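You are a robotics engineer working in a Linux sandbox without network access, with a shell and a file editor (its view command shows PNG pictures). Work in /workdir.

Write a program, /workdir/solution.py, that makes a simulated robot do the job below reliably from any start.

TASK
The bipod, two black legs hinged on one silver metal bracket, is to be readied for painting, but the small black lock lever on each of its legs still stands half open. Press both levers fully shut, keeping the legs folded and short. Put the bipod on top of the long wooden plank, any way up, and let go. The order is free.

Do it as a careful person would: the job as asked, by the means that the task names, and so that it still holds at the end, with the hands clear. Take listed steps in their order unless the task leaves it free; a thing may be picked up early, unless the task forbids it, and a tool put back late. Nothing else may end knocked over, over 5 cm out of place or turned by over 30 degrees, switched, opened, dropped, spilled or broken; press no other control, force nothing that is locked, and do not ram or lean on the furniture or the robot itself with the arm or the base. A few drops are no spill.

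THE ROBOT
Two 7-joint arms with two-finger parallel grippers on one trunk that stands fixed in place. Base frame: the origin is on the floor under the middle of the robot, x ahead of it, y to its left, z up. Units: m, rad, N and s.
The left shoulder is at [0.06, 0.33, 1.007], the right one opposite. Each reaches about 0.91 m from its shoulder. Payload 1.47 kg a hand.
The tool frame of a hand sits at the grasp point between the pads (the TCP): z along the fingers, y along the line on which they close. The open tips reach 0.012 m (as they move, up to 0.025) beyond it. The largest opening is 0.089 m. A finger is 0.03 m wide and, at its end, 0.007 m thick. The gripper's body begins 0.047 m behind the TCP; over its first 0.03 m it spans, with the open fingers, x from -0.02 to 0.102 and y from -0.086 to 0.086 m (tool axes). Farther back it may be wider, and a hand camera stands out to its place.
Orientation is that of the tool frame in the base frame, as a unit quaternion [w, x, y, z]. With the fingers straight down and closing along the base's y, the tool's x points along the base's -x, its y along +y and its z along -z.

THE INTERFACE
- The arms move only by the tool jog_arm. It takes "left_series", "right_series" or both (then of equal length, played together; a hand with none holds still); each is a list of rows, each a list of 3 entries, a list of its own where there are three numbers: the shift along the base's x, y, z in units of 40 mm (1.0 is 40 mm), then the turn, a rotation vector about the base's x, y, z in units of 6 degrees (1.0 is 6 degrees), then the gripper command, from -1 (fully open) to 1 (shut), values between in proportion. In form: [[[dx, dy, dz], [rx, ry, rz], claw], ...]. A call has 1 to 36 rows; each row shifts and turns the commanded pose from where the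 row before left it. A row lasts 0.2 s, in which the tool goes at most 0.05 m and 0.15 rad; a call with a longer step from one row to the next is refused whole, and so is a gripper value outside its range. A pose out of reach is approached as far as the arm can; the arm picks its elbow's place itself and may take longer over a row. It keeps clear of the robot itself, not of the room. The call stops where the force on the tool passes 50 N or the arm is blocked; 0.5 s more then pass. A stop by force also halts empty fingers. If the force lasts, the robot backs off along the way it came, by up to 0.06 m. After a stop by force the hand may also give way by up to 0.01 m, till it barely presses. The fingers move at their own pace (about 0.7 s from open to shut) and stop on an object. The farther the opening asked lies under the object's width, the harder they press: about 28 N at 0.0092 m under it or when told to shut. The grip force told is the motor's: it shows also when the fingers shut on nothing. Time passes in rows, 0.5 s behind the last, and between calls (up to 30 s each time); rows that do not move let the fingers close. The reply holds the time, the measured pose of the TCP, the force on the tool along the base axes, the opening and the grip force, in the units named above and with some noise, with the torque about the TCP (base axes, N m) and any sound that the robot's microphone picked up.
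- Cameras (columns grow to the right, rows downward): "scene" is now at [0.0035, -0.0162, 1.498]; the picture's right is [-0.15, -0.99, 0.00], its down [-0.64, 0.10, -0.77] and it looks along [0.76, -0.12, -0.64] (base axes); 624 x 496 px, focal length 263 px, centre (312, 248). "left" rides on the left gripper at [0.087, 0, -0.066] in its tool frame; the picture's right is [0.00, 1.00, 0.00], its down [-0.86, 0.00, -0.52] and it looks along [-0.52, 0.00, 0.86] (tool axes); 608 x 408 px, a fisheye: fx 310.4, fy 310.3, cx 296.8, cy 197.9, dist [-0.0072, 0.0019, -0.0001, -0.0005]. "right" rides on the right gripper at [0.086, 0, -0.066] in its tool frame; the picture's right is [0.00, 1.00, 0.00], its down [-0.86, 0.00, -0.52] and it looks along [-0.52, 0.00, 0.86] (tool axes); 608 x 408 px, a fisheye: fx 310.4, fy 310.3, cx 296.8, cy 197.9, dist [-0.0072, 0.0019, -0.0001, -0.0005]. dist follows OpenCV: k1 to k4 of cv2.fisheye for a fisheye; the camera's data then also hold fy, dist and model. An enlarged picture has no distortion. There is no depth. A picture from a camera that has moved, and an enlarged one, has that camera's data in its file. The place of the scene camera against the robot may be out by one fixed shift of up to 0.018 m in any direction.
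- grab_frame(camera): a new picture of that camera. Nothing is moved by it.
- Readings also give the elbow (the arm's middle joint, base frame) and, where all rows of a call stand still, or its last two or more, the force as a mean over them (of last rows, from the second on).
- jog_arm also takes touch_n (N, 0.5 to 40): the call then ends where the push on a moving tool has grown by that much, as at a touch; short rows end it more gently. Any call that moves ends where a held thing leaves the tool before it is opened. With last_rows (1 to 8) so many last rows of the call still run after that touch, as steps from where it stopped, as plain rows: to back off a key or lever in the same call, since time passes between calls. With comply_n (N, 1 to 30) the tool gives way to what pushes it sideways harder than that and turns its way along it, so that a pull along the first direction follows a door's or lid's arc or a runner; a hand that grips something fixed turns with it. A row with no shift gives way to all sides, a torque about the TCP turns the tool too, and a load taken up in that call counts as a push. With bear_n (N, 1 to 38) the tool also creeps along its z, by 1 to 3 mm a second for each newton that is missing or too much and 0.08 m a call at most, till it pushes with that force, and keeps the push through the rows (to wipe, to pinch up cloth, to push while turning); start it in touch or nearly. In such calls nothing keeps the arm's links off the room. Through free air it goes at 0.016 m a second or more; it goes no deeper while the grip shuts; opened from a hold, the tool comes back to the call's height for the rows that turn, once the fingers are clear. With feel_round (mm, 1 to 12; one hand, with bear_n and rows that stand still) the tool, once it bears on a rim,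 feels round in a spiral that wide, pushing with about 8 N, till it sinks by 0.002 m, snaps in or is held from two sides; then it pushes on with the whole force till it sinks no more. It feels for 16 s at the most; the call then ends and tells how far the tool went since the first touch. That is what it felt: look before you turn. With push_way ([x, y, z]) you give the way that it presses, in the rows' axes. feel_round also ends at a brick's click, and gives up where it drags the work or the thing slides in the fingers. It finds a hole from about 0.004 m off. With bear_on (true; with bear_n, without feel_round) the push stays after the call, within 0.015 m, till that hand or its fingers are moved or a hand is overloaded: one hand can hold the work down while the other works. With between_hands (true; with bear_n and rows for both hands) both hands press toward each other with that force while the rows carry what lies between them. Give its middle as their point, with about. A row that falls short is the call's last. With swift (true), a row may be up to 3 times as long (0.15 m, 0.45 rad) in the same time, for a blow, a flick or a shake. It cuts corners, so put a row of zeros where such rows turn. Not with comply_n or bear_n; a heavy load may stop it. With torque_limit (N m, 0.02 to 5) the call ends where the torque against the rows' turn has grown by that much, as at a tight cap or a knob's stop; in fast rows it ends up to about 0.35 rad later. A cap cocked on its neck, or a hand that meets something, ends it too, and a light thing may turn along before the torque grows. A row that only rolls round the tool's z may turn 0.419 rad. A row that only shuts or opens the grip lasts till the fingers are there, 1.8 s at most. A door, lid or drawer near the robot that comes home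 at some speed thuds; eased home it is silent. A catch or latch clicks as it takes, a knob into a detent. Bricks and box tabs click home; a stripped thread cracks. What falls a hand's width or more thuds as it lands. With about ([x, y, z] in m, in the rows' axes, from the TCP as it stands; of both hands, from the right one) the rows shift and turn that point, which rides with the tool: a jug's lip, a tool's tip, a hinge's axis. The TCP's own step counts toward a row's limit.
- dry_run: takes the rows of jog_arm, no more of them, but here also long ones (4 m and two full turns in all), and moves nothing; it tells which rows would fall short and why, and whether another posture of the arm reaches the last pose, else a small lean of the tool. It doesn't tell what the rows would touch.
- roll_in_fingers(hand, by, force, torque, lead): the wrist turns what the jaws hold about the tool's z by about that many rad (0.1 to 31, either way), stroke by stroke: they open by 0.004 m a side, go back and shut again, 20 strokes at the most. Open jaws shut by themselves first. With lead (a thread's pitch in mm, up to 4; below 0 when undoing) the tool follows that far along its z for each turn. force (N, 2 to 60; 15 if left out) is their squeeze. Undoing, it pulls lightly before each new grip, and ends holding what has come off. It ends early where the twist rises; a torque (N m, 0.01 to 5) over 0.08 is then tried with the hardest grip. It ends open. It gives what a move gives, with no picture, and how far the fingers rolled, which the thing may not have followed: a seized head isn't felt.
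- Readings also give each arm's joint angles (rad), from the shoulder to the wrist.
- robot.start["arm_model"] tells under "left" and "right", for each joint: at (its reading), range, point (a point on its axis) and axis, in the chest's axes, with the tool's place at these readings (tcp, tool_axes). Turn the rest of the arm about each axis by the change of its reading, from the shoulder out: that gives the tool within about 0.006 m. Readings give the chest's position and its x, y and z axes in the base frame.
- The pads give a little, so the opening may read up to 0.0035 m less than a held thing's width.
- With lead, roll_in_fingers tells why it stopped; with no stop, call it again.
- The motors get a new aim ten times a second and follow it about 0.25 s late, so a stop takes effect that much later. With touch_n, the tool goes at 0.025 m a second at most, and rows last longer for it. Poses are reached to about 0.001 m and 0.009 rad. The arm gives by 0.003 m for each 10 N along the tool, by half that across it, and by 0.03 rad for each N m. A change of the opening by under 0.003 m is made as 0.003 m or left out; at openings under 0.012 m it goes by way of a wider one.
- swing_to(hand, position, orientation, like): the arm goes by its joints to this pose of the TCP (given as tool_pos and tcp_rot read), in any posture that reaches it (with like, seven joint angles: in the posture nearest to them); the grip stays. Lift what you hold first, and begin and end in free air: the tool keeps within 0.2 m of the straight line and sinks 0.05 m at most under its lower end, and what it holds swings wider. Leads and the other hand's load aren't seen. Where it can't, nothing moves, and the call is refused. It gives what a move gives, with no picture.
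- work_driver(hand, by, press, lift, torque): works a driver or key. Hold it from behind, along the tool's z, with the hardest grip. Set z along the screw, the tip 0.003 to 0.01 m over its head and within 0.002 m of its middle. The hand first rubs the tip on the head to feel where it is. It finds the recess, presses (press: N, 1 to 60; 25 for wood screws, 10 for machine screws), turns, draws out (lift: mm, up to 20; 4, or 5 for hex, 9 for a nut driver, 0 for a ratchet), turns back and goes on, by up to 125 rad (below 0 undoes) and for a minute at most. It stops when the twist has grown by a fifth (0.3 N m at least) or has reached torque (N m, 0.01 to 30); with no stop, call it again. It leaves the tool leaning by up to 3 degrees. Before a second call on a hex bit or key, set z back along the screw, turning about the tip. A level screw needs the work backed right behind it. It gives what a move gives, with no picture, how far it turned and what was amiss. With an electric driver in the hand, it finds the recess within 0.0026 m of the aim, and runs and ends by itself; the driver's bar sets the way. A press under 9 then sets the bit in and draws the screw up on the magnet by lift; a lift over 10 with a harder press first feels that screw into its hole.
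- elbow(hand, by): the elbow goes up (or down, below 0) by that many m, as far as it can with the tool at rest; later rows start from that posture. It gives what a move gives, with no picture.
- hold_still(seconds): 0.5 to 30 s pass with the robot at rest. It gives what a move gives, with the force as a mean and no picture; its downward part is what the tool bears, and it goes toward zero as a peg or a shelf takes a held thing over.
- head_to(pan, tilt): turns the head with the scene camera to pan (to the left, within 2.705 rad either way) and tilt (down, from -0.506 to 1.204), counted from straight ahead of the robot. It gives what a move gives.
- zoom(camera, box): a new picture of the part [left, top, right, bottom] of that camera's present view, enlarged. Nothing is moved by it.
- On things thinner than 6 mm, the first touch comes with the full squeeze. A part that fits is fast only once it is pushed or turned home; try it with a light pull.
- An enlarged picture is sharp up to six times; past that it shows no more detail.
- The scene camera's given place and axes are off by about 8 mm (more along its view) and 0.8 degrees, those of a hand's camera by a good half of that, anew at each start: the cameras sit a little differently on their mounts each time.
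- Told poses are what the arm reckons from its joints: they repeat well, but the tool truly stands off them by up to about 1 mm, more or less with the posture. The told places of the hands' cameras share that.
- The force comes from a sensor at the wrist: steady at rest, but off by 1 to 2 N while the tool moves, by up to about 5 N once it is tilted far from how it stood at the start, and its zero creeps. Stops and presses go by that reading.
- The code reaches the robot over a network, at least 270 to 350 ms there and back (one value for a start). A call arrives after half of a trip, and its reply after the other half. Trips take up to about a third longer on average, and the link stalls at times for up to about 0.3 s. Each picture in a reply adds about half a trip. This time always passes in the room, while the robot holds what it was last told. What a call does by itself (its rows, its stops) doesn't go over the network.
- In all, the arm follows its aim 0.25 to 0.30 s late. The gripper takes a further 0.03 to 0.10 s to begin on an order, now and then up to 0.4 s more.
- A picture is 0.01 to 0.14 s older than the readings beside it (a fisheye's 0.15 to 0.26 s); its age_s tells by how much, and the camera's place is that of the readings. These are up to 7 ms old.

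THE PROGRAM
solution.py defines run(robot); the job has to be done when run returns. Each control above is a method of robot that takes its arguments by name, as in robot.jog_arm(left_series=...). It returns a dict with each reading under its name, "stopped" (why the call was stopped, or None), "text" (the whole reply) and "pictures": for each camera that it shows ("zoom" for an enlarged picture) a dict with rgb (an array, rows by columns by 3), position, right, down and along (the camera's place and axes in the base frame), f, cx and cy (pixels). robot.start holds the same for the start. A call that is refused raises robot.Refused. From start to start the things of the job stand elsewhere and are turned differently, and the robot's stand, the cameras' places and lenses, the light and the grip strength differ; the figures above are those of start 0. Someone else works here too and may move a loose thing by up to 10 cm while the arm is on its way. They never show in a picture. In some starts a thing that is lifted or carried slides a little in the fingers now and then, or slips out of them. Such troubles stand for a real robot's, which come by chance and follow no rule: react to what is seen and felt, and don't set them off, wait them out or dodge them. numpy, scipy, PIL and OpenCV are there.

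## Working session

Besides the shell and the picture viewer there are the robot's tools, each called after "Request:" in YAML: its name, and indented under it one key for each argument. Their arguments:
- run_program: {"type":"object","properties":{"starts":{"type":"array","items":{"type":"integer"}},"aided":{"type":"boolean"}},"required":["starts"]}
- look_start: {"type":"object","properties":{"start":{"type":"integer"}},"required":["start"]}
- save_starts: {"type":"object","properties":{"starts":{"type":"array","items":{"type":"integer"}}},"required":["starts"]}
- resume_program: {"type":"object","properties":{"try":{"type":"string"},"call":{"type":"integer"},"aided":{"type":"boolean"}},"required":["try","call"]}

Start 0 reads:
time: 0.0
left_tool_pos: [0.3724, 0.2751, 1.0782]
left_tcp_rot: [-0.001, -0.002, 1.0, -0.001]
left_contact_force: [0.0, 0.0, 0.0]
left_moment: [0.0, 0.0, 0.0]
left_grip_width: 0.0888
left_finger_force: 0.0
left_joint angles: [1.14, -0.754, -0.642, 2.199, -0.421, 1.585, -2.503]
left_elbow: [0.0181, 0.4971, 1.2502]
right_tool_pos: [0.3854, -0.0695, 1.1011]
right_tcp_rot: [0.0, 0.001, 1.0, 0.0]
right_contact_force: [0.0, 0.0, 0.0]
right_moment: [0.0, 0.0, 0.0]
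right_grip_width: 0.0888
right_finger_force: 0.0
right_joint angles: [0.672, -0.202, 0.003, 1.873, 0.0, 1.471, -2.466]
right_elbow: [0.0541, -0.3352, 1.3051]
chest position: [0.0, -0.0002, 1.0071]
chest axes: [[1.0, -0.0002, 0.0], [0.0002, 1.0, 0.0], [0.0, 0.0, 1.0]]
head pan, tilt: [-0.152, 0.698]
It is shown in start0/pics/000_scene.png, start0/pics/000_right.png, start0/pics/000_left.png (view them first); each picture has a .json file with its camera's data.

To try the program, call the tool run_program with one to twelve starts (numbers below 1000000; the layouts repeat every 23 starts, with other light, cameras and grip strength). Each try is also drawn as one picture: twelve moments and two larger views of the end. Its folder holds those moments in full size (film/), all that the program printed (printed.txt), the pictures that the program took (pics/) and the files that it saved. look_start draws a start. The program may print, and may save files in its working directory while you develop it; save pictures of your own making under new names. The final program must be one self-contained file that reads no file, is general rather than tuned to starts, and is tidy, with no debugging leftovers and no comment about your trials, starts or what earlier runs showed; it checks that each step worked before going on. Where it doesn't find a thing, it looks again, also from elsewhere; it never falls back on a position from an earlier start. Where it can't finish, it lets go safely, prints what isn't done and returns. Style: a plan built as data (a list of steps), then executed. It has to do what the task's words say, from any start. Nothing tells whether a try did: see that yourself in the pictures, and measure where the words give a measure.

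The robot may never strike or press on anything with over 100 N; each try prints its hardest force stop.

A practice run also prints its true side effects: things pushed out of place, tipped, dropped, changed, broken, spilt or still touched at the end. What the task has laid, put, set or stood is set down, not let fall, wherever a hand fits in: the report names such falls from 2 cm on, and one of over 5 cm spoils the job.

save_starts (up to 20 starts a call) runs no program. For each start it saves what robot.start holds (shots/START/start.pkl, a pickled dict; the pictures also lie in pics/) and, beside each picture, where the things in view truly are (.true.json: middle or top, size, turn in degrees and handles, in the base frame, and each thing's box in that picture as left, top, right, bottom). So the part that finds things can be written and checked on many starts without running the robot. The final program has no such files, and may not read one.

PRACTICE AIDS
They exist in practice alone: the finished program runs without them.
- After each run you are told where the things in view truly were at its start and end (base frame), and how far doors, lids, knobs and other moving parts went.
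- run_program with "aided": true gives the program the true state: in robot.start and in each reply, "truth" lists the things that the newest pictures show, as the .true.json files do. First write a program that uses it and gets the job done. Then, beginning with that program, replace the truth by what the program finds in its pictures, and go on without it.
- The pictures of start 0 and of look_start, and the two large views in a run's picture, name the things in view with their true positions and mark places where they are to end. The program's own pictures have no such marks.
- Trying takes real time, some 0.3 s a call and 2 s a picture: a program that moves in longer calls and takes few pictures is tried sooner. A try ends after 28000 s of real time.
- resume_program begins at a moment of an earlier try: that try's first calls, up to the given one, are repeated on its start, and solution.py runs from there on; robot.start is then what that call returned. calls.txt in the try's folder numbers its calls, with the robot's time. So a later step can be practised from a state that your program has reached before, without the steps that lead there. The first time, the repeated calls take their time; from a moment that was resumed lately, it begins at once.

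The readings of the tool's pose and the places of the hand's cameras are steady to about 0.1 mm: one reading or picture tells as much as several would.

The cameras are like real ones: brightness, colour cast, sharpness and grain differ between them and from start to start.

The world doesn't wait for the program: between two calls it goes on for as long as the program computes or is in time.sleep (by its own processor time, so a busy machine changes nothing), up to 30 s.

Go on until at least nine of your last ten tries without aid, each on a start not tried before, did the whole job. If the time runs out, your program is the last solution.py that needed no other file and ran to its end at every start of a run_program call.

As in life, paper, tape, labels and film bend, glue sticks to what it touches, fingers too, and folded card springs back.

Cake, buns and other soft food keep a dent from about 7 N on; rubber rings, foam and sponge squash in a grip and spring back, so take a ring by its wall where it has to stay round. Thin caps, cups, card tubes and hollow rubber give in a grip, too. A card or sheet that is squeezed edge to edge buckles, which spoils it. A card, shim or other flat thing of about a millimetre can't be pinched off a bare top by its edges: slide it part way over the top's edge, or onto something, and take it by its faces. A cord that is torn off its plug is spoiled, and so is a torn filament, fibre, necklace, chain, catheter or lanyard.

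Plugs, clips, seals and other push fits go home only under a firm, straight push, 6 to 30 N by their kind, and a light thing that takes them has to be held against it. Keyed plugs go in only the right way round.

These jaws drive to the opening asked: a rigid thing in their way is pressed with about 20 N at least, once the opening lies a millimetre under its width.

```bash
cd /workdir; ls -laR . | head -50; cat start0/pics/*.json; python3 -V; nproc; free -g
```

```text
.:
total 16
drwxr-xr-x  4 agent agent 4096 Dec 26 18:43 .
drwxr-xr-x 22 root  root  4096 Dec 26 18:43 ..
drwxr-xr-x  2 agent agent 4096 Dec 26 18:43 pics
drwxr-xr-x  3 agent agent 4096 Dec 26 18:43 start0

./pics:
total 8
drwxr-xr-x 2 agent agent 4096 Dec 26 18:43 .
drwxr-xr-x 4 agent agent 4096 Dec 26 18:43 ..

./start0:
total 12
drwxr-xr-x 3 agent agent 4096 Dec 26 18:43 .
drwxr-xr-x 4 agent agent 4096 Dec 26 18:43 ..
drwxr-xr-x 2 agent agent 4096 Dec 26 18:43 pics

./start0/pics:
total 1152
drwxr-xr-x 2 agent agent   4096 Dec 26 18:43 .
drwxr-xr-x 3 agent agent   4096 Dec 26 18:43 ..
-rw-r--r-- 1 agent agent    273 Jan  1  1970 000_left.json
-rw-r--r-- 1 agent agent 336982 Jan  1  1970 000_left.png
-rw-r--r-- 1 agent agent    273 Jan  1  1970 000_right.json
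-rw-r--r-- 1 agent agent 353696 Jan  1  1970 000_right.png
-rw-r--r-- 1 agent agent    198 Jan  1  1970 000_scene.json
-rw-r--r-- 1 agent agent 459007 Jan  1  1970 000_scene.png
{"position": [0.2866, 0.2752, 1.1442], "right": [-0.0041, 1.0, -0.0002], "down": [0.8568, 0.0036, 0.5157], "along": [0.5157, 0.002, -0.8568], "f": 310.4, "cx": 296.8, "cy": 197.9, "fy": 310.3, "dist": [-0.0072, 0.0019, -0.0001, -0.0005], "model": "fisheye", "age_s": 0.215}{"position": [0.2989, -0.0697, 1.1672], "right": [0.0007, 1.0, 0.0008], "down": [0.8556, -0.001, 0.5176], "along": [0.5177, 0.0003, -0.8556], "f": 310.4, "cx": 296.8, "cy": 197.9, "fy": 310.3, "dist": [-0.0072, 0.0019, -0.0001, -0.0005], "model": "fisheye", "age_s": 0.207}{"position": [0.0035, -0.0162, 1.498], "right": [-0.1523, -0.9883, 0.0], "down": [-0.6353, 0.0979, -0.766], "along": [0.7571, -0.1167, -0.6428], "f": 262.9, "cx": 312.0, "cy": 248.0, "age_s": 0.028}Python 3.13.15
2
               total        used        free      shared  buff/cache   available
Mem:               3           0           3           0           0           3
Swap:              0           0           0
```

View /workdir/start0/pics/000_scene.png

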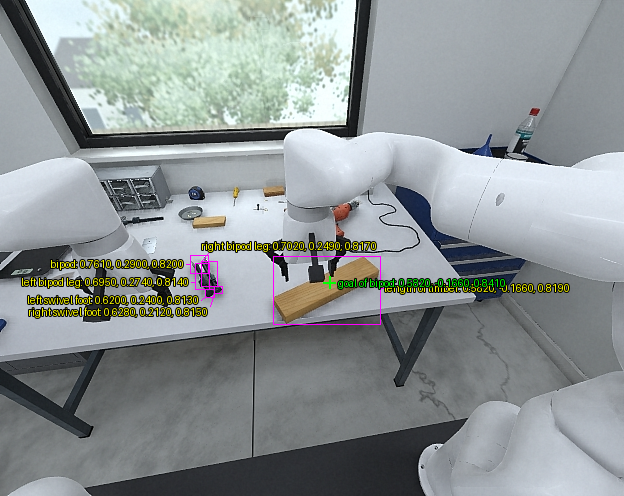

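View /workdir/start0/pics/000_right.png

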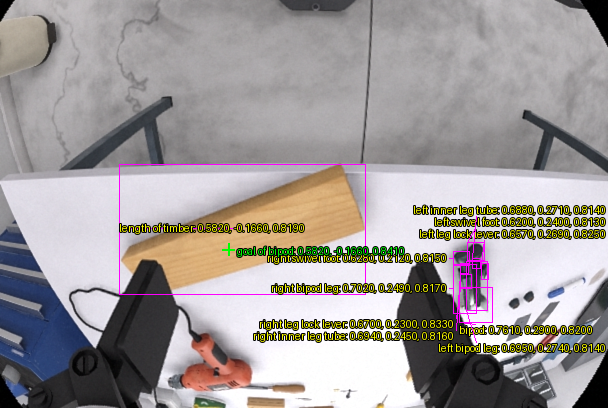

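View /workdir/start0/pics/000_left.png

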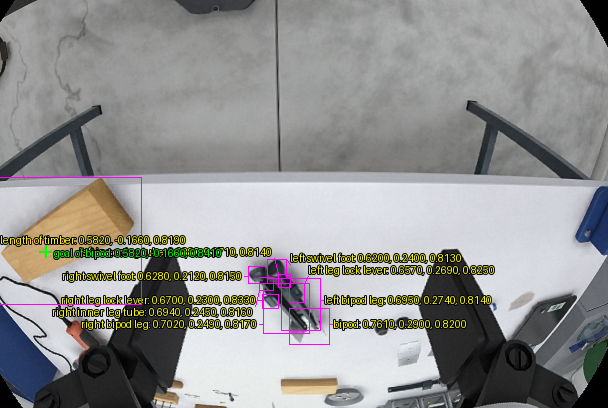

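Request:
save_starts:
  starts: [0,1,2,3,4,5,6,7,8,9,10,11]

```text
shots/0: start.pkl, pics/000_scene.true.json, pics/000_right.true.json, pics/000_left.true.json
shots/1: start.pkl, pics/000_scene.true.json, pics/000_right.true.json, pics/000_left.true.json
shots/2: start.pkl, pics/000_scene.true.json, pics/000_right.true.json, pics/000_left.true.json
shots/3: start.pkl, pics/000_scene.true.json, pics/000_right.true.json, pics/000_left.true.json
shots/4: start.pkl, pics/000_scene.true.json, pics/000_right.true.json, pics/000_left.true.json
shots/5: start.pkl, pics/000_scene.true.json, pics/000_right.true.json, pics/000_left.true.json
shots/6: start.pkl, pics/000_scene.true.json, pics/000_right.true.json, pics/000_left.true.json
shots/7: start.pkl, pics/000_scene.true.json, pics/000_right.true.json, pics/000_left.true.json
shots/8: start.pkl, pics/000_scene.true.json, pics/000_right.true.json, pics/000_left.true.json
shots/9: start.pkl, pics/000_scene.true.json, pics/000_right.true.json, pics/000_left.true.json
shots/10: start.pkl, pics/000_scene.true.json, pics/000_right.true.json, pics/000_left.true.json
shots/11: start.pkl, pics/000_scene.true.json, pics/000_right.true.json, pics/000_left.true.json
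```

```bash
cd /workdir; ls shots/0 shots/0/pics; cat shots/0/pics/000_left.true.json; echo; cat shots/0/pics/000_scene.true.json; echo; python3 -c "
import pickle
s=pickle.load(open('shots/0/start.pkl','rb'))
for k,v in s.items():
    if k!='pictures': print(k, v)
for k,v in s['pictures'].items(): print(k, {a:(b if a!='rgb' else b.shape) for a,b in v.items()})
"; pip list 2>/dev/null
```

```text
shots/0:
pics
start.pkl

shots/0/pics:
000_left.json
000_left.png
000_left.true.json
000_right.json
000_right.png
000_right.true.json
000_scene.json
000_scene.png
000_scene.true.json
{"time_s": 0.0, "things": [{"name": "left leg lock lever", "centre": [0.657, 0.269, 0.825], "handles": [[0.658, 0.264, 0.833]], "moves": "turns", "axis": [-0.91, -0.41, -0.02], "pivot": [0.656, 0.27, 0.823], "now": 45.0, "shut_open": [0.0, 80.0], "box": [289, 283, 304, 302]}, {"name": "right leg lock lever", "centre": [0.67, 0.23, 0.833], "handles": [[0.672, 0.224, 0.834]], "moves": "turns", "axis": [-0.9, -0.44, 0.01], "pivot": [0.667, 0.235, 0.83], "now": 45.0, "shut_open": [0.0, 80.0], "box": [262, 294, 278, 308]}, {"name": "bipod", "centre": [0.761, 0.29, 0.82], "size": [0.056, 0.053, 0.04], "yaw": 25.0, "tilt": 0, "foot_top_z": [0.8, 0.84], "box": [289, 308, 329, 344]}, {"name": "length of timber", "centre": [0.582, -0.166, 0.819], "size": [0.38, 0.089, 0.038], "yaw": -67.0, "tilt": 0, "foot_top_z": [0.8, 0.838], "box": [-2, 177, 141, 304]}, {"name": "left swivel foot", "centre": [0.62, 0.24, 0.813], "moves": "turns", "axis": [0.56, -0.83, 0.0], "pivot": [0.623, 0.242, 0.813], "now": -7.7, "shut_open": [-32.0, 32.0], "box": [267, 259, 286, 278]}, {"name": "right swivel foot", "centre": [0.628, 0.212, 0.815], "moves": "turns", "axis": [0.43, -0.9, 0.0], "pivot": [0.631, 0.214, 0.817], "now": 26.5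, "shut_open": [-32.0, 32.0], "box": [248, 266, 267, 283]}, {"name": "left inner leg tube", "centre": [0.688, 0.271, 0.814], "handles": [[0.64, 0.25, 0.813]], "moves": "slides", "axis": [-0.91, -0.41, -0.02], "now": -0.0, "shut_open": [0.0, 0.085], "box": [278, 274, 290, 287]}, {"name": "right inner leg tube", "centre": [0.694, 0.245, 0.816], "handles": [[0.648, 0.222, 0.817]], "moves": "slides", "axis": [-0.9, -0.44, 0.01], "now": -0.0, "shut_open": [0.0, 0.085], "box": [259, 277, 273, 290]}, {"name": "left bipod leg", "centre": [0.695, 0.274, 0.814], "handles": [[0.709, 0.281, 0.814]], "moves": "turns", "axis": [-0.41, 0.88, -0.26], "pivot": [0.76, 0.303, 0.815], "now": -0.1, "shut_open": [0.0, 90.0], "box": [281, 278, 320, 330]}, {"name": "right bipod leg", "centre": [0.702, 0.249, 0.817], "handles": [[0.716, 0.255, 0.816]], "moves": "turns", "axis": [-0.4, 0.88, 0.26], "pivot": [0.765, 0.279, 0.815], "now": -0.1, "shut_open": [0.0, 90.0], "box": [263, 283, 309, 333]}]}
{"time_s": 0.0, "things": [{"name": "left leg lock lever", "centre": [0.657, 0.269, 0.825], "handles": [[0.658, 0.264, 0.833]], "moves": "turns", "axis": [-0.91, -0.41, -0.02], "pivot": [0.656, 0.27, 0.823], "now": 45.0, "shut_open": [0.0, 80.0]}, {"name": "right leg lock lever", "centre": [0.67, 0.23, 0.833], "handles": [[0.672, 0.224, 0.834]], "moves": "turns", "axis": [-0.9, -0.44, 0.01], "pivot": [0.667, 0.235, 0.83], "now": 45.0, "shut_open": [0.0, 80.0]}, {"name": "bipod", "centre": [0.761, 0.29, 0.82], "size": [0.056, 0.053, 0.04], "yaw": 25.0, "tilt": 0, "foot_top_z": [0.8, 0.84], "box": [190, 255, 208, 273]}, {"name": "length of timber", "centre": [0.582, -0.166, 0.819], "size": [0.38, 0.089, 0.038], "yaw": -67.0, "tilt": 0, "foot_top_z": [0.8, 0.838], "box": [273, 256, 380, 324]}, {"name": "left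 swivel foot", "centre": [0.62, 0.24, 0.813], "moves": "turns", "axis": [0.56, -0.83, 0.0], "pivot": [0.623, 0.242, 0.813], "now": -7.7, "shut_open": [-32.0, 32.0], "box": [205, 289, 214, 297]}, {"name": "right swivel foot", "centre": [0.628, 0.212, 0.815], "moves": "turns", "axis": [0.43, -0.9, 0.0], "pivot": [0.631, 0.214, 0.817], "now": 26.5, "shut_open": [-32.0, 32.0], "box": [214, 286, 222, 293]}, {"name": "left inner leg tube", "centre": [0.688, 0.271, 0.814], "handles": [[0.64, 0.25, 0.813]], "moves": "slides", "axis": [-0.91, -0.41, -0.02], "now": -0.0, "shut_open": [0.0, 0.085]}, {"name": "right inner leg tube", "centre": [0.694, 0.245, 0.816], "handles": [[0.648, 0.222, 0.817]], "moves": "slides", "axis": [-0.9, -0.44, 0.01], "now": -0.0, "shut_open": [0.0, 0.085]}, {"name": "left bipod leg", "centre": [0.695, 0.274, 0.814], "handles": [[0.709, 0.281, 0.814]], "moves": "turns", "axis": [-0.41, 0.88, -0.26], "pivot": [0.76, 0.303, 0.815], "now": -0.1, "shut_open": [0.0, 90.0], "box": [195, 263, 209, 289]}, {"name": "right bipod leg", "centre": [0.702, 0.249, 0.817], "handles": [[0.716, 0.255, 0.816]], "moves": "turns", "axis": [-0.4, 0.88, 0.26], "pivot": [0.765, 0.279, 0.815], "now": -0.1, "shut_open": [0.0, 90.0], "box": [201, 261, 217, 286]}]}
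stopped None
text time: 0.0
left_tool_pos: [0.3724, 0.2751, 1.0782]
left_tcp_rot: [-0.001, -0.002, 1.0, -0.001]
left_contact_force: [0.0, 0.0, 0.0]
left_moment: [0.0, 0.0, 0.0]
left_grip_width: 0.0888
left_finger_force: 0.0
left_joint angles: [1.14, -0.754, -0.642, 2.199, -0.421, 1.585, -2.503]
left_elbow: [0.0181, 0.4971, 1.2502]
right_tool_pos: [0.3854, -0.0695, 1.1011]
right_tcp_rot: [0.0, 0.001, 1.0, 0.0]
right_contact_force: [0.0, 0.0, 0.0]
right_moment: [0.0, 0.0, 0.0]
right_grip_width: 0.0888
right_finger_force: 0.0
right_joint angles: [0.672, -0.202, 0.003, 1.873, 0.0, 1.471, -2.466]
right_elbow: [0.0541, -0.3352, 1.3051]
chest position: [0.0, -0.0002, 1.0071]
chest axes: [[1.0, -0.0002, 0.0], [0.0002, 1.0, 0.0], [0.0, 0.0, 1.0]]
head pan, tilt: [-0.152, 0.698]
time 0.0
left_tool_pos [0.3724, 0.2751, 1.0782]
left_tcp_rot [-0.001, -0.002, 1.0, -0.001]
left_contact_force [0.0, 0.0, 0.0]
left_moment [0.0, 0.0, 0.0]
left_grip_width 0.0888
left_finger_force 0.0
left_joint angles [1.14, -0.754, -0.642, 2.199, -0.421, 1.585, -2.503]
left_elbow [0.0181, 0.4971, 1.2502]
right_tool_pos [0.3854, -0.0695, 1.1011]
right_tcp_rot [0.0, 0.001, 1.0, 0.0]
right_contact_force [0.0, 0.0, 0.0]
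right_moment [0.0, 0.0, 0.0]
right_grip_width 0.0888
right_finger_force 0.0
right_joint angles [0.672, -0.202, 0.003, 1.873, 0.0, 1.471, -2.466]
right_elbow [0.0541, -0.3352, 1.3051]
chest position [0.0, -0.0002, 1.0071]
chest axes [[1.0, -0.0002, 0.0], [0.0002, 1.0, 0.0], [0.0, 0.0, 1.0]]
head pan, tilt [-0.152, 0.698]
arm_model {'left': {'at': [1.14005, -0.75311, -0.64193, 2.19911, -0.4201, 1.58546, -2.50298], 'range': [[-3.05433, 3.05433], [-2.02458, 2.05949], [-3.05433, 3.05433], [-0.05236, 3.15905], [-3.05433, 3.05433], [-1.65806, 3.10669], [-3.05433, 3.05433]], 'point': [[0.06, 0.33, 0.0], [0.06, 0.33, 0.0], [-0.0237, 0.5121, 0.2137], [0.0177, 0.4974, 0.2425], [0.3115, 0.3206, 0.3181], [0.3115, 0.3206, 0.3181], [0.3726, 0.2754, 0.2211]], 'axis': [[0.0, 0.0, -1.0], [0.9087, 0.4175, 0.0], [0.2855, -0.6215, -0.7295], [0.5454, 0.7313, -0.4095], [-0.8054, 0.5926, -0.0144], [0.5927, 0.8054, -0.0019], [0.0013, 0.0014, 1.0]], 'slides': [False, False, False, False, False, False, False], 'tcp': [0.3724, 0.2752, 0.0713], 'tool_axes': [[-1.0, -0.0042, 0.0013], [-0.0042, 1.0, -0.0014], [-0.0013, -0.0014, -1.0]]}, 'right': {'at': [0.67143, -0.20316, 0.00349, 1.87291, 0.0, 1.47166, -2.46563], 'range': [[-3.05433, 3.05433], [-2.02458, 2.05949], [-3.05433, 3.05433], [-0.05236, 3.15905], [-3.05433, 3.05433], [-1.65806, 3.10669], [-3.05433, 3.05433]], 'point': [[0.06, -0.33, 0.0], [0.06, -0.33, 0.0], [0.0137, -0.3668, 0.287], [0.0539, -0.3346, 0.2976], [0.3259, -0.1169, 0.3409], [0.3259, -0.1169, 0.3409], [0.3854, -0.0694, 0.2439]], 'axis': [[0.0, 0.0, 1.0], [-0.6222, 0.7829, 0.0], [-0.1579, -0.1255, 0.9794], [-0.6248, 0.7808, -0.0007], [0.777, 0.6217, -0.0988], [-0.6248, 0.7808, -0.0007], [0.0007, -0.0004, -1.0]], 'slides': [False, False, False, False, False, False, False], 'tcp': [0.3854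, -0.0695, 0.0941], 'tool_axes': [[-1.0, 0.0011, -0.0007], [0.0011, 1.0, -0.0004], [0.0007, -0.0004, -1.0]]}}
scene {'position': array([ 0.0035, -0.0162,  1.498 ]), 'right': array([-0.1523, -0.9883,  0.    ]), 'down': array([-0.6353,  0.0979, -0.766 ]), 'along': array([ 0.7571, -0.1167, -0.6428]), 'f': 262.9, 'cx': 312.0, 'cy': 248.0, 'age_s': 0.028, 'rgb': (496, 624, 3)}
right {'position': array([ 0.2989, -0.0697,  1.1672]), 'right': array([7.e-04, 1.e+00, 8.e-04]), 'down': array([ 0.8556, -0.001 ,  0.5176]), 'along': array([ 5.177e-01,  3.000e-04, -8.556e-01]), 'f': 310.4, 'cx': 296.8, 'cy': 197.9, 'fy': 310.3, 'dist': array([-0.0072,  0.0019, -0.0001, -0.0005]), 'model': 'fisheye', 'age_s': 0.207, 'rgb': (408, 608, 3)}
left {'position': array([0.2866, 0.2752, 1.1442]), 'right': array([-4.1e-03,  1.0e+00, -2.0e-04]), 'down': array([0.8568, 0.0036, 0.5157]), 'along': array([ 0.5157,  0.002 , -0.8568]), 'f': 310.4, 'cx': 296.8, 'cy': 197.9, 'fy': 310.3, 'dist': array([-0.0072,  0.0019, -0.0001, -0.0005]), 'model': 'fisheye', 'age_s': 0.215, 'rgb': (408, 608, 3)}
```

```bash
cd /workdir; cat > summ.py <<'E'
import json,glob,pickle,sys
import numpy as np
def things(n):
    T={}
    for c in ('scene','left','right'):
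        for t in json.load(open(f'shots/{n}/pics/000_{c}.true.json'))['things']:
            T.setdefault(t['name'],t)
    return T
if __name__=='__main__':
  for n in sorted(int(p.split('/')[1]) for p in glob.glob('shots/*')):
    T=things(n); s=pickle.load(open(f'shots/{n}/start.pkl','rb'))
    print('---',n, s['left_tool_pos'], s['right_tool_pos'], s['head pan, tilt'], s['chest position'])
    for k,t in T.items():
        if 'lever' in k or k in('bipod','length of timber') or 'leg' not in k and 'foot' not in k:
            print('  ',k,{a:b for a,b in t.items() if a not in('name','box','moves','shut_open')})
E
python3 summ.py; python3 -c "
from PIL import Image
W=Image.new('RGB',(624*3,496*4))
for n in range(12):
    W.paste(Image.open(f'shots/{n}/pics/000_scene.png'),(624*(n%3),496*(n//3)))
W.save('pics/m_scene.png')
"; python3 -c "import cv2,scipy,numpy;print(cv2.__version__,scipy.__version__,numpy.__version__)"; python3 -c "import matplotlib"; python3 -c "import torch"; python3 -c "import mujoco"; which gcc g++
```

```text
--- 0 [0.3724, 0.2751, 1.0782] [0.3854, -0.0695, 1.1011] [-0.152, 0.698] [0.0, -0.0002, 1.0071]
   left leg lock lever {'centre': [0.657, 0.269, 0.825], 'handles': [[0.658, 0.264, 0.833]], 'axis': [-0.91, -0.41, -0.02], 'pivot': [0.656, 0.27, 0.823], 'now': 45.0}
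   right leg lock lever {'centre': [0.67, 0.23, 0.833], 'handles': [[0.672, 0.224, 0.834]], 'axis': [-0.9, -0.44, 0.01], 'pivot': [0.667, 0.235, 0.83], 'now': 45.0}
   bipod {'centre': [0.761, 0.29, 0.82], 'size': [0.056, 0.053, 0.04], 'yaw': 25.0, 'tilt': 0, 'foot_top_z': [0.8, 0.84]}
   length of timber {'centre': [0.582, -0.166, 0.819], 'size': [0.38, 0.089, 0.038], 'yaw': -67.0, 'tilt': 0, 'foot_top_z': [0.8, 0.838]}
--- 1 [0.4714, 0.3371, 1.0602] [0.4911, -0.1133, 1.0284] [0.469, 1.007] [0.0001, -0.0, 1.0069]
   left leg lock lever {'centre': [0.856, 0.171, 0.825], 'handles': [[0.855, 0.175, 0.833]], 'axis': [0.93, 0.37, -0.02], 'pivot': [0.857, 0.169, 0.823], 'now': 45.0}
   right leg lock lever {'centre': [0.845, 0.21, 0.833], 'handles': [[0.842, 0.216, 0.834]], 'axis': [0.92, 0.4, 0.01], 'pivot': [0.847, 0.205, 0.83], 'now': 45.0}
   bipod {'centre': [0.751, 0.153, 0.82], 'size': [0.056, 0.053, 0.04], 'yaw': -158.0, 'tilt': 0, 'foot_top_z': [0.8, 0.84]}
   length of timber {'centre': [0.641, 0.0, 0.819], 'size': [0.38, 0.089, 0.038], 'yaw': 180.0, 'tilt': 0, 'foot_top_z': [0.8, 0.838]}
--- 2 [0.3729, 0.2729, 1.0897] [0.454, -0.0896, 1.0419] [0.367, 0.623] [-0.0002, 0.0001, 1.007]
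   left leg lock lever {'centre': [0.68, 0.269, 0.825], 'handles': [[0.678, 0.265, 0.833]], 'axis': [-0.9, 0.43, -0.02], 'pivot': [0.681, 0.271, 0.823], 'now': 45.0}
   right leg lock lever {'centre': [0.659, 0.234, 0.833], 'handles': [[0.656, 0.229, 0.834]], 'axis': [-0.92, 0.4, 0.01], 'pivot': [0.661, 0.239, 0.83], 'now': 45.0}
   bipod {'centre': [0.764, 0.204, 0.82], 'size': [0.056, 0.053, 0.04], 'yaw': -25.0, 'tilt': 0, 'foot_top_z': [0.8, 0.84]}
   length of timber {'centre': [0.836, 0.05, 0.819], 'size': [0.38, 0.089, 0.038], 'yaw': -171.0, 'tilt': 0, 'foot_top_z': [0.8, 0.838]}
--- 3 [0.4622, 0.3449, 1.0324] [0.372, -0.124, 1.1269] [-0.014, 0.915] [-0.0002, -0.0, 1.007]
   bipod {'centre': [0.84, 0.209, 0.82], 'size': [0.056, 0.053, 0.04], 'yaw': 46.0, 'tilt': 0, 'foot_top_z': [0.8, 0.84]}
   length of timber {'centre': [0.634, 0.014, 0.819], 'size': [0.38, 0.089, 0.038], 'yaw': -174.0, 'tilt': 0, 'foot_top_z': [0.8, 0.838]}
   marker pen {'centre': [0.73, 0.62, 0.809], 'size': [0.135, 0.02, 0.018], 'yaw': -78.0, 'tilt': 0, 'foot_top_z': [0.8, 0.818]}
--- 4 [0.446, 0.4575, 1.0491] [0.3904, 0.0312, 1.1241] [-0.059, 0.707] [-0.0002, 0.0001, 1.0071]
   left leg lock lever {'centre': [0.826, 0.358, 0.825], 'handles': [[0.826, 0.363, 0.833]], 'axis': [1.0, 0.0, -0.02], 'pivot': [0.826, 0.356, 0.823], 'now': 45.0}
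   right leg lock lever {'centre': [0.83, 0.399, 0.833], 'handles': [[0.829, 0.405, 0.834]], 'axis': [1.0, 0.04, 0.01], 'pivot': [0.83, 0.393, 0.83], 'now': 45.0}
   bipod {'centre': [0.722, 0.381, 0.82], 'size': [0.056, 0.053, 0.04], 'yaw': -179.0, 'tilt': 0, 'foot_top_z': [0.8, 0.84]}
   length of timber {'centre': [0.674, -0.015, 0.819], 'size': [0.38, 0.089, 0.038], 'yaw': -179.0, 'tilt': 0, 'foot_top_z': [0.8, 0.838]}
   marker pen {'centre': [0.73, 0.67, 0.809], 'size': [0.135, 0.02, 0.018], 'yaw': -78.0, 'tilt': 0, 'foot_top_z': [0.8, 0.818]}
--- 5 [0.3649, 0.1417, 1.0969] [0.4272, -0.255, 1.1307] [-0.272, 0.801] [-0.0, -0.0001, 1.007]
   left leg lock lever {'centre': [0.666, 0.006, 0.825], 'handles': [[0.663, 0.002, 0.833]], 'axis': [-0.78, 0.63, -0.02], 'pivot': [0.667, 0.007, 0.823], 'now': 45.0}
   right leg lock lever {'centre': [0.637, -0.024, 0.833], 'handles': [[0.634, -0.029, 0.834]], 'axis': [-0.8, 0.6, 0.01], 'pivot': [0.641, -0.019, 0.83], 'now': 45.0}
   bipod {'centre': [0.733, -0.077, 0.82], 'size': [0.056, 0.053, 0.04], 'yaw': -38.0, 'tilt': 0, 'foot_top_z': [0.8, 0.84]}
   length of timber {'centre': [0.523, -0.322, 0.819], 'size': [0.38, 0.089, 0.038], 'yaw': -64.0, 'tilt': 0, 'foot_top_z': [0.8, 0.838]}
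--- 6 [0.3701, 0.2782, 1.0732] [0.3854, -0.07, 1.1069] [0.284, 0.754] [0.0, -0.0001, 1.007]
   left leg lock lever {'centre': [0.757, 0.14, 0.825], 'handles': [[0.761, 0.137, 0.833]], 'axis': [-0.54, -0.84, -0.02], 'pivot': [0.756, 0.141, 0.823], 'now': 45.0}
   right leg lock lever {'centre': [0.789, 0.115, 0.833], 'handles': [[0.795, 0.112, 0.834]], 'axis': [-0.51, -0.86, 0.01], 'pivot': [0.784, 0.118, 0.83], 'now': 45.0}
   bipod {'centre': [0.832, 0.216, 0.82], 'size': [0.056, 0.053, 0.04], 'yaw': 58.0, 'tilt': 0, 'foot_top_z': [0.8, 0.84]}
   length of timber {'centre': [0.654, -0.008, 0.819], 'size': [0.38, 0.089, 0.038], 'yaw': -20.0, 'tilt': 0, 'foot_top_z': [0.8, 0.838]}
--- 7 [0.3584, 0.2929, 1.0876] [0.4525, -0.0964, 1.0515] [-0.073, 0.871] [0.0001, -0.0, 1.0071]
   left leg lock lever {'centre': [0.933, 0.257, 0.825], 'handles': [[0.929, 0.259, 0.833]], 'axis': [0.39, 0.92, -0.02], 'pivot': [0.934, 0.256, 0.823], 'now': 45.0}
   right leg lock lever {'centre': [0.897, 0.276, 0.833], 'handles': [[0.891, 0.279, 0.834]], 'axis': [0.36, 0.93, 0.01], 'pivot': [0.902, 0.274, 0.83], 'now': 45.0}
   bipod {'centre': [0.871, 0.17, 0.82], 'size': [0.056, 0.053, 0.04], 'yaw': -112.0, 'tilt': 0, 'foot_top_z': [0.8, 0.84]}
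   length of timber {'centre': [0.682, -0.172, 0.819], 'size': [0.38, 0.089, 0.038], 'yaw': -106.0, 'tilt': 0, 'foot_top_z': [0.8, 0.838]}
--- 8 [0.3673, 0.1354, 1.1275] [0.4348, -0.1574, 1.0379] [-0.288, 0.613] [0.0002, 0.0001, 1.0069]
   left leg lock lever {'centre': [0.701, 0.029, 0.825], 'handles': [[0.704, 0.026, 0.833]], 'axis': [-0.69, -0.72, -0.02], 'pivot': [0.7, 0.03, 0.823], 'now': 45.0}
   right leg lock lever {'centre': [0.728, -0.002, 0.833], 'handles': [[0.732, -0.006, 0.834]], 'axis': [-0.66, -0.75, 0.01], 'pivot': [0.723, 0.002, 0.83], 'now': 45.0}
   bipod {'centre': [0.789, 0.089, 0.82], 'size': [0.056, 0.053, 0.04], 'yaw': 47.0, 'tilt': 0, 'foot_top_z': [0.8, 0.84]}
   length of timber {'centre': [0.637, -0.27, 0.819], 'size': [0.38, 0.089, 0.038], 'yaw': -85.0, 'tilt': 0, 'foot_top_z': [0.8, 0.838]}
--- 9 [0.4097, 0.2158, 1.0827] [0.4445, -0.1297, 1.0254] [-0.225, 0.874] [0.0001, 0.0001, 1.0071]
   left leg lock lever {'centre': [0.69, 0.11, 0.825], 'handles': [[0.687, 0.107, 0.833]], 'axis': [-0.71, 0.7, -0.02], 'pivot': [0.691, 0.111, 0.823], 'now': 45.0}
   right leg lock lever {'centre': [0.659, 0.084, 0.833], 'handles': [[0.655, 0.079, 0.834]], 'axis': [-0.74, 0.67, 0.01], 'pivot': [0.663, 0.088, 0.83], 'now': 45.0}
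   bipod {'centre': [0.749, 0.021, 0.82], 'size': [0.056, 0.053, 0.04], 'yaw': -44.0, 'tilt': 0, 'foot_top_z': [0.8, 0.84]}
   length of timber {'centre': [0.568, -0.32, 0.819], 'size': [0.38, 0.089, 0.038], 'yaw': 67.0, 'tilt': 0, 'foot_top_z': [0.8, 0.838]}
--- 10 [0.4022, 0.4627, 1.0641] [0.4605, -0.0477, 1.1033] [0.272, 0.604] [0.0001, -0.0002, 1.007]
   left leg lock lever {'centre': [0.718, 0.367, 0.825], 'handles': [[0.716, 0.364, 0.833]], 'axis': [-0.87, 0.49, -0.02], 'pivot': [0.719, 0.369, 0.823], 'now': 45.0}
   right leg lock lever {'centre': [0.695, 0.334, 0.833], 'handles': [[0.692, 0.328, 0.834]], 'axis': [-0.89, 0.46, 0.01], 'pivot': [0.697, 0.339, 0.83], 'now': 45.0}
   bipod {'centre': [0.798, 0.297, 0.82], 'size': [0.056, 0.053, 0.04], 'yaw': -28.0, 'tilt': 0, 'foot_top_z': [0.8, 0.84]}
   length of timber {'centre': [0.781, -0.04, 0.819], 'size': [0.38, 0.089, 0.038], 'yaw': 163.0, 'tilt': 0, 'foot_top_z': [0.8, 0.838]}
--- 11 [0.4117, 0.2954, 1.0598] [0.5366, -0.029, 1.0385] [0.246, 0.819] [0.0001, 0.0001, 1.0072]
   left leg lock lever {'centre': [0.641, 0.262, 0.825], 'handles': [[0.644, 0.258, 0.833]], 'axis': [-0.75, -0.66, -0.02], 'pivot': [0.64, 0.263, 0.823], 'now': 45.0}
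   right leg lock lever {'centre': [0.665, 0.229, 0.833], 'handles': [[0.669, 0.224, 0.834]], 'axis': [-0.73, -0.69, 0.01], 'pivot': [0.661, 0.233, 0.83], 'now': 45.0}
   bipod {'centre': [0.734, 0.314, 0.82], 'size': [0.056, 0.053, 0.04], 'yaw': 42.0, 'tilt': 0, 'foot_top_z': [0.8, 0.84]}
   length of timber {'centre': [0.744, 0.049, 0.819], 'size': [0.38, 0.089, 0.038], 'yaw': -144.0, 'tilt': 0, 'foot_top_z': [0.8, 0.838]}
4.12.0 1.16.1 2.3.5Traceback (most recent call last):
  File "<string>", line 1, in <module>
    import matplotlib
ModuleNotFoundError: No module named 'matplotlib'
Traceback (most recent call last):
  File "<string>", line 1, in <module>
    import torch
ModuleNotFoundError: No module named 'torch'
which: no gcc in (/usr/local/sbin:/usr/local/bin:/usr/sbin:/usr/bin:/sbin:/bin)
which: no g++ in (/usr/local/sbin:/usr/local/bin:/usr/sbin:/usr/bin:/sbin:/bin)
```

View /workdir/pics/m_scene.png

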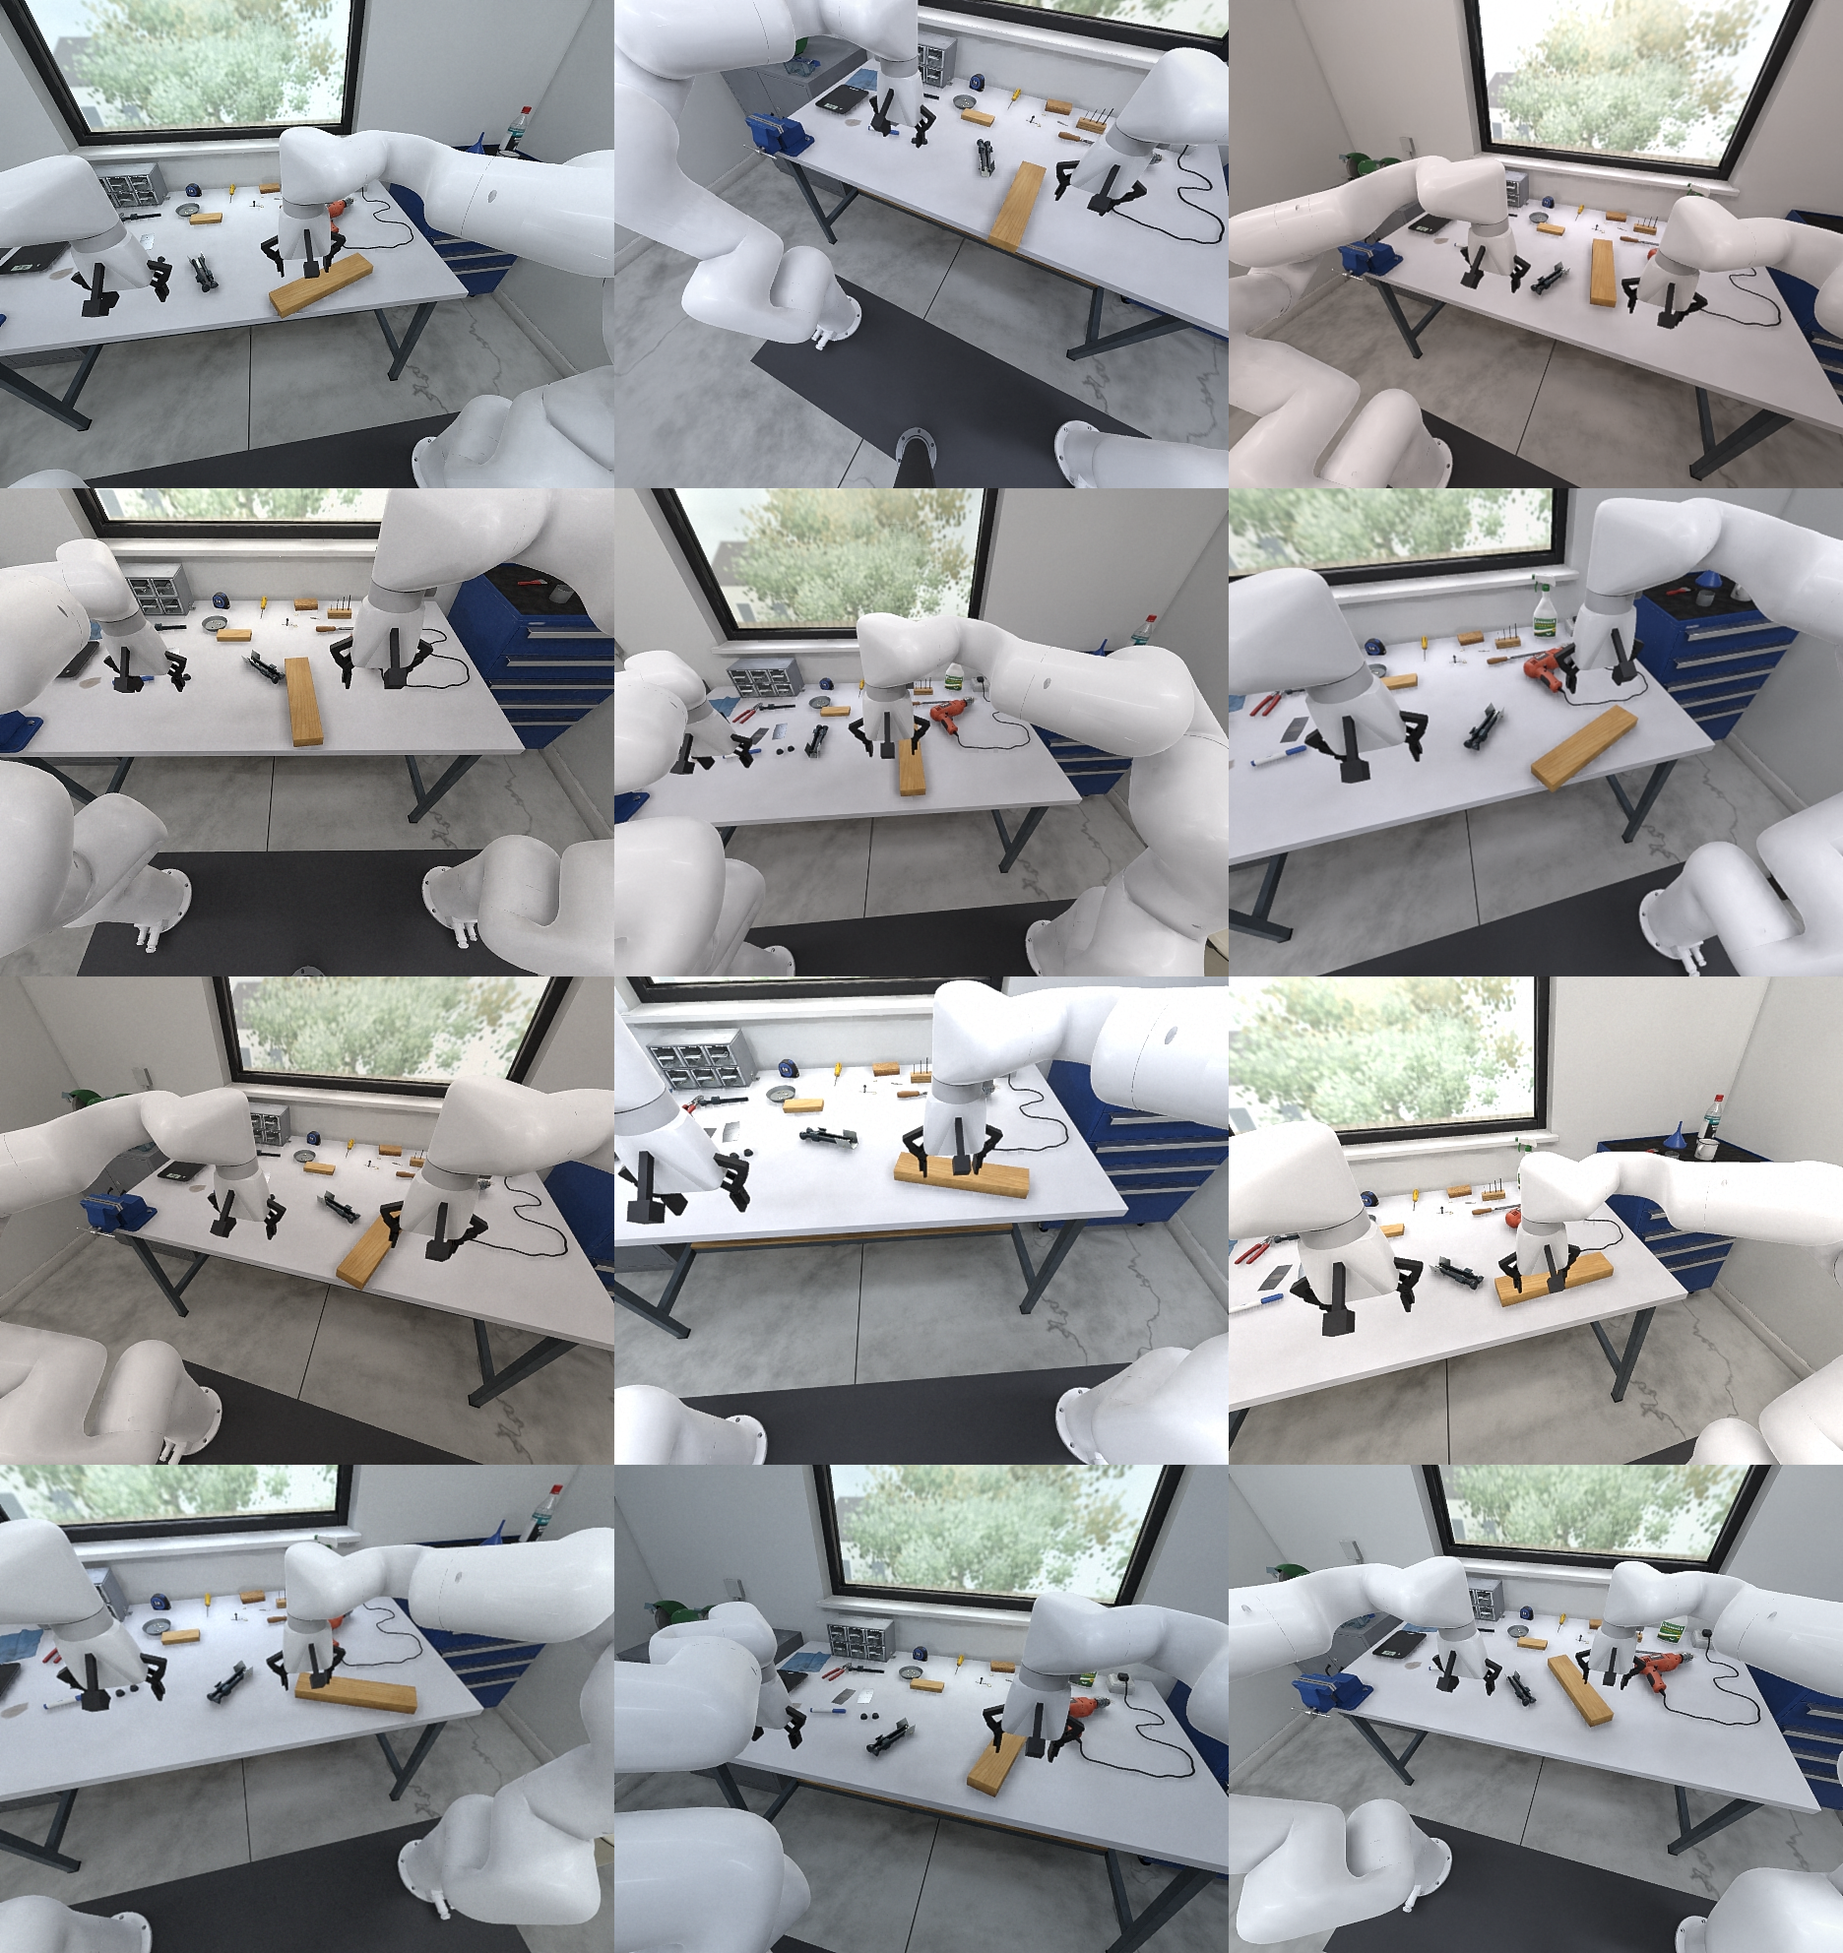

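```bash
cd /workdir; mkdir -p dev; cat > dev/lib.py <<'E'
import numpy as np, cv2, pickle
from scipy.spatial.transform import Rotation as Rot

def quat_to_mat(q):
    return Rot.from_quat([q[1],q[2],q[3],q[0]]).as_matrix()
def mat_to_quat(R):
    x,y,z,w=Rot.from_matrix(R).as_quat(); return [float(w),float(x),float(y),float(z)]
def rz(a): return Rot.from_rotvec([0,0,a]).as_matrix()
def ry(a): return Rot.from_rotvec([0,a,0]).as_matrix()
def rx(a): return Rot.from_rotvec([a,0,0]).as_matrix()
DOWN=np.diag([-1.,1.,-1.])
class Bot:
    def __init__(s,robot):
        s.r=robot; s.last=robot.start; s.claw={'left':-1.,'right':-1.}
        for h in s.claw:
            w=s.last[h+'_grip_width']; s.claw[h]=float(np.clip(1-2*w/0.0888,-1,1))
    def pose(s,h):
        return np.array(s.last[h+'_tool_pos']),quat_to_mat(s.last[h+'_tcp_rot'])
    def call(s,name,**k):
        r=getattr(s.r,name)(**k)
        if 'left_tool_pos' in r: s.last=r
        return r
    def rows(s,h,p,R,claw=None,step=0.04,turn=0.12,n=None):
        p0,R0=s.pose(h)
        d=np.array(p)-p0; rv=Rot.from_matrix(R@R0.T).as_rotvec()
        if claw is not None: s.claw[h]=claw
        n=n or int(max(1,np.ceil(np.linalg.norm(d)/step),np.ceil(np.linalg.norm(rv)/turn)))
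        return [[(d/n/0.04).tolist(),(np.degrees(rv)/n/6).tolist(),s.claw[h]] for _ in range(n)]
    def move(s,h,p,R=None,claw=None,step=0.04,turn=0.12,n=None,**k):
        if R is None: R=s.pose(h)[1]
        rows=s.rows(h,p,R,claw,step,turn,n)
        for i in range(0,len(rows),36):
            r=s.call('jog_arm',**{h+'_series':rows[i:i+36]},**k)
            if r['stopped']: break
        p1,R1=s.pose(h)
        print('move',h,np.round(p,4),'got',np.round(p1,4),'rot err %.3f'%np.linalg.norm(Rot.from_matrix(R@R1.T).as_rotvec()),'F',r[h+'_contact_force'],'w',r[h+'_grip_width'],r['stopped'])
        return r
    def grip(s,h,claw):
        s.claw[h]=claw
        r=s.call('jog_arm',**{h+'_series':[[[0,0,0],[0,0,0],claw]]})
        print('grip',h,claw,r[h+'_grip_width'],r[h+'_finger_force'],r[h+'_contact_force'])
        return r
def project(c,P):
    P=np.asarray(P,float)-np.array(c['position'])
    x=P@np.array(c['right']);y=P@np.array(c['down']);z=P@np.array(c['along'])
    if c.get('model')=='fisheye':
        r=np.hypot(x,y)+1e-12; th=np.arctan2(r,z); k=c['dist']
        td=th*(1+k[0]*th**2+k[1]*th**4+k[2]*th**6+k[3]*th**8)
        return np.stack([c['cx']+c['f']*td*x/r,c['cy']+c['fy']*td*y/r],-1)
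    return np.stack([c['cx']+c['f']*x/z,c['cy']+c.get('fy',c['f'])*y/z],-1)
def truth(r):
    t=r.get('truth')
    if isinstance(t,dict): t=t.get('things',t)
    return {a['name']:a for a in t}
E
cat > dev/e1.py <<'E'
def run(robot):
    b=Bot(robot)
    print(robot.start['truth'])
    T=truth(robot.start)
    c=np.array(T['bipod']['centre']); yaw=np.radians(T['bipod']['yaw'])
    B=rz(yaw); o=np.array([c[0],c[1],0.8])
    L=lambda x,y,z:o+B@np.array([x,y,z])
    h='left'
    cam=np.array([0.087,0,-0.066]); al=np.array([-0.52,0,0.86]); al/=np.linalg.norm(al)
    def view(target,R,dist,half):
        p=target-R@(cam+al*dist)
        r=b.move(h,p,R)
        print(r['text']); print(r['pictures'].keys())
        g=robot.grab_frame(camera=h); print(g.keys())
        u=project(g['pictures'][h],target)
        z=robot.zoom(camera=h,box=[int(u[0]-half),int(u[1]-half*0.67),int(u[0]+half),int(u[1]+half*0.67)])
        print(z['text']); print({k:(v if k!='rgb' else v.shape) for k,v in z['pictures']['zoom'].items()})
    view(L(-0.065,0,0.02),B@ry(np.radians(31))@DOWN,0.2,170)
    view(L(-0.105,0,0.025),B@DOWN,0.17,80)
    view(L(-0.105,0,0.025),B@ry(np.radians(-25))@DOWN,0.19,80)
    view(L(-0.105,0,0.025),B@rz(np.radians(-80))@DOWN,0.19,150)
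E
cat dev/lib.py dev/e1.py > solution.py
```

```text
(no output)
```

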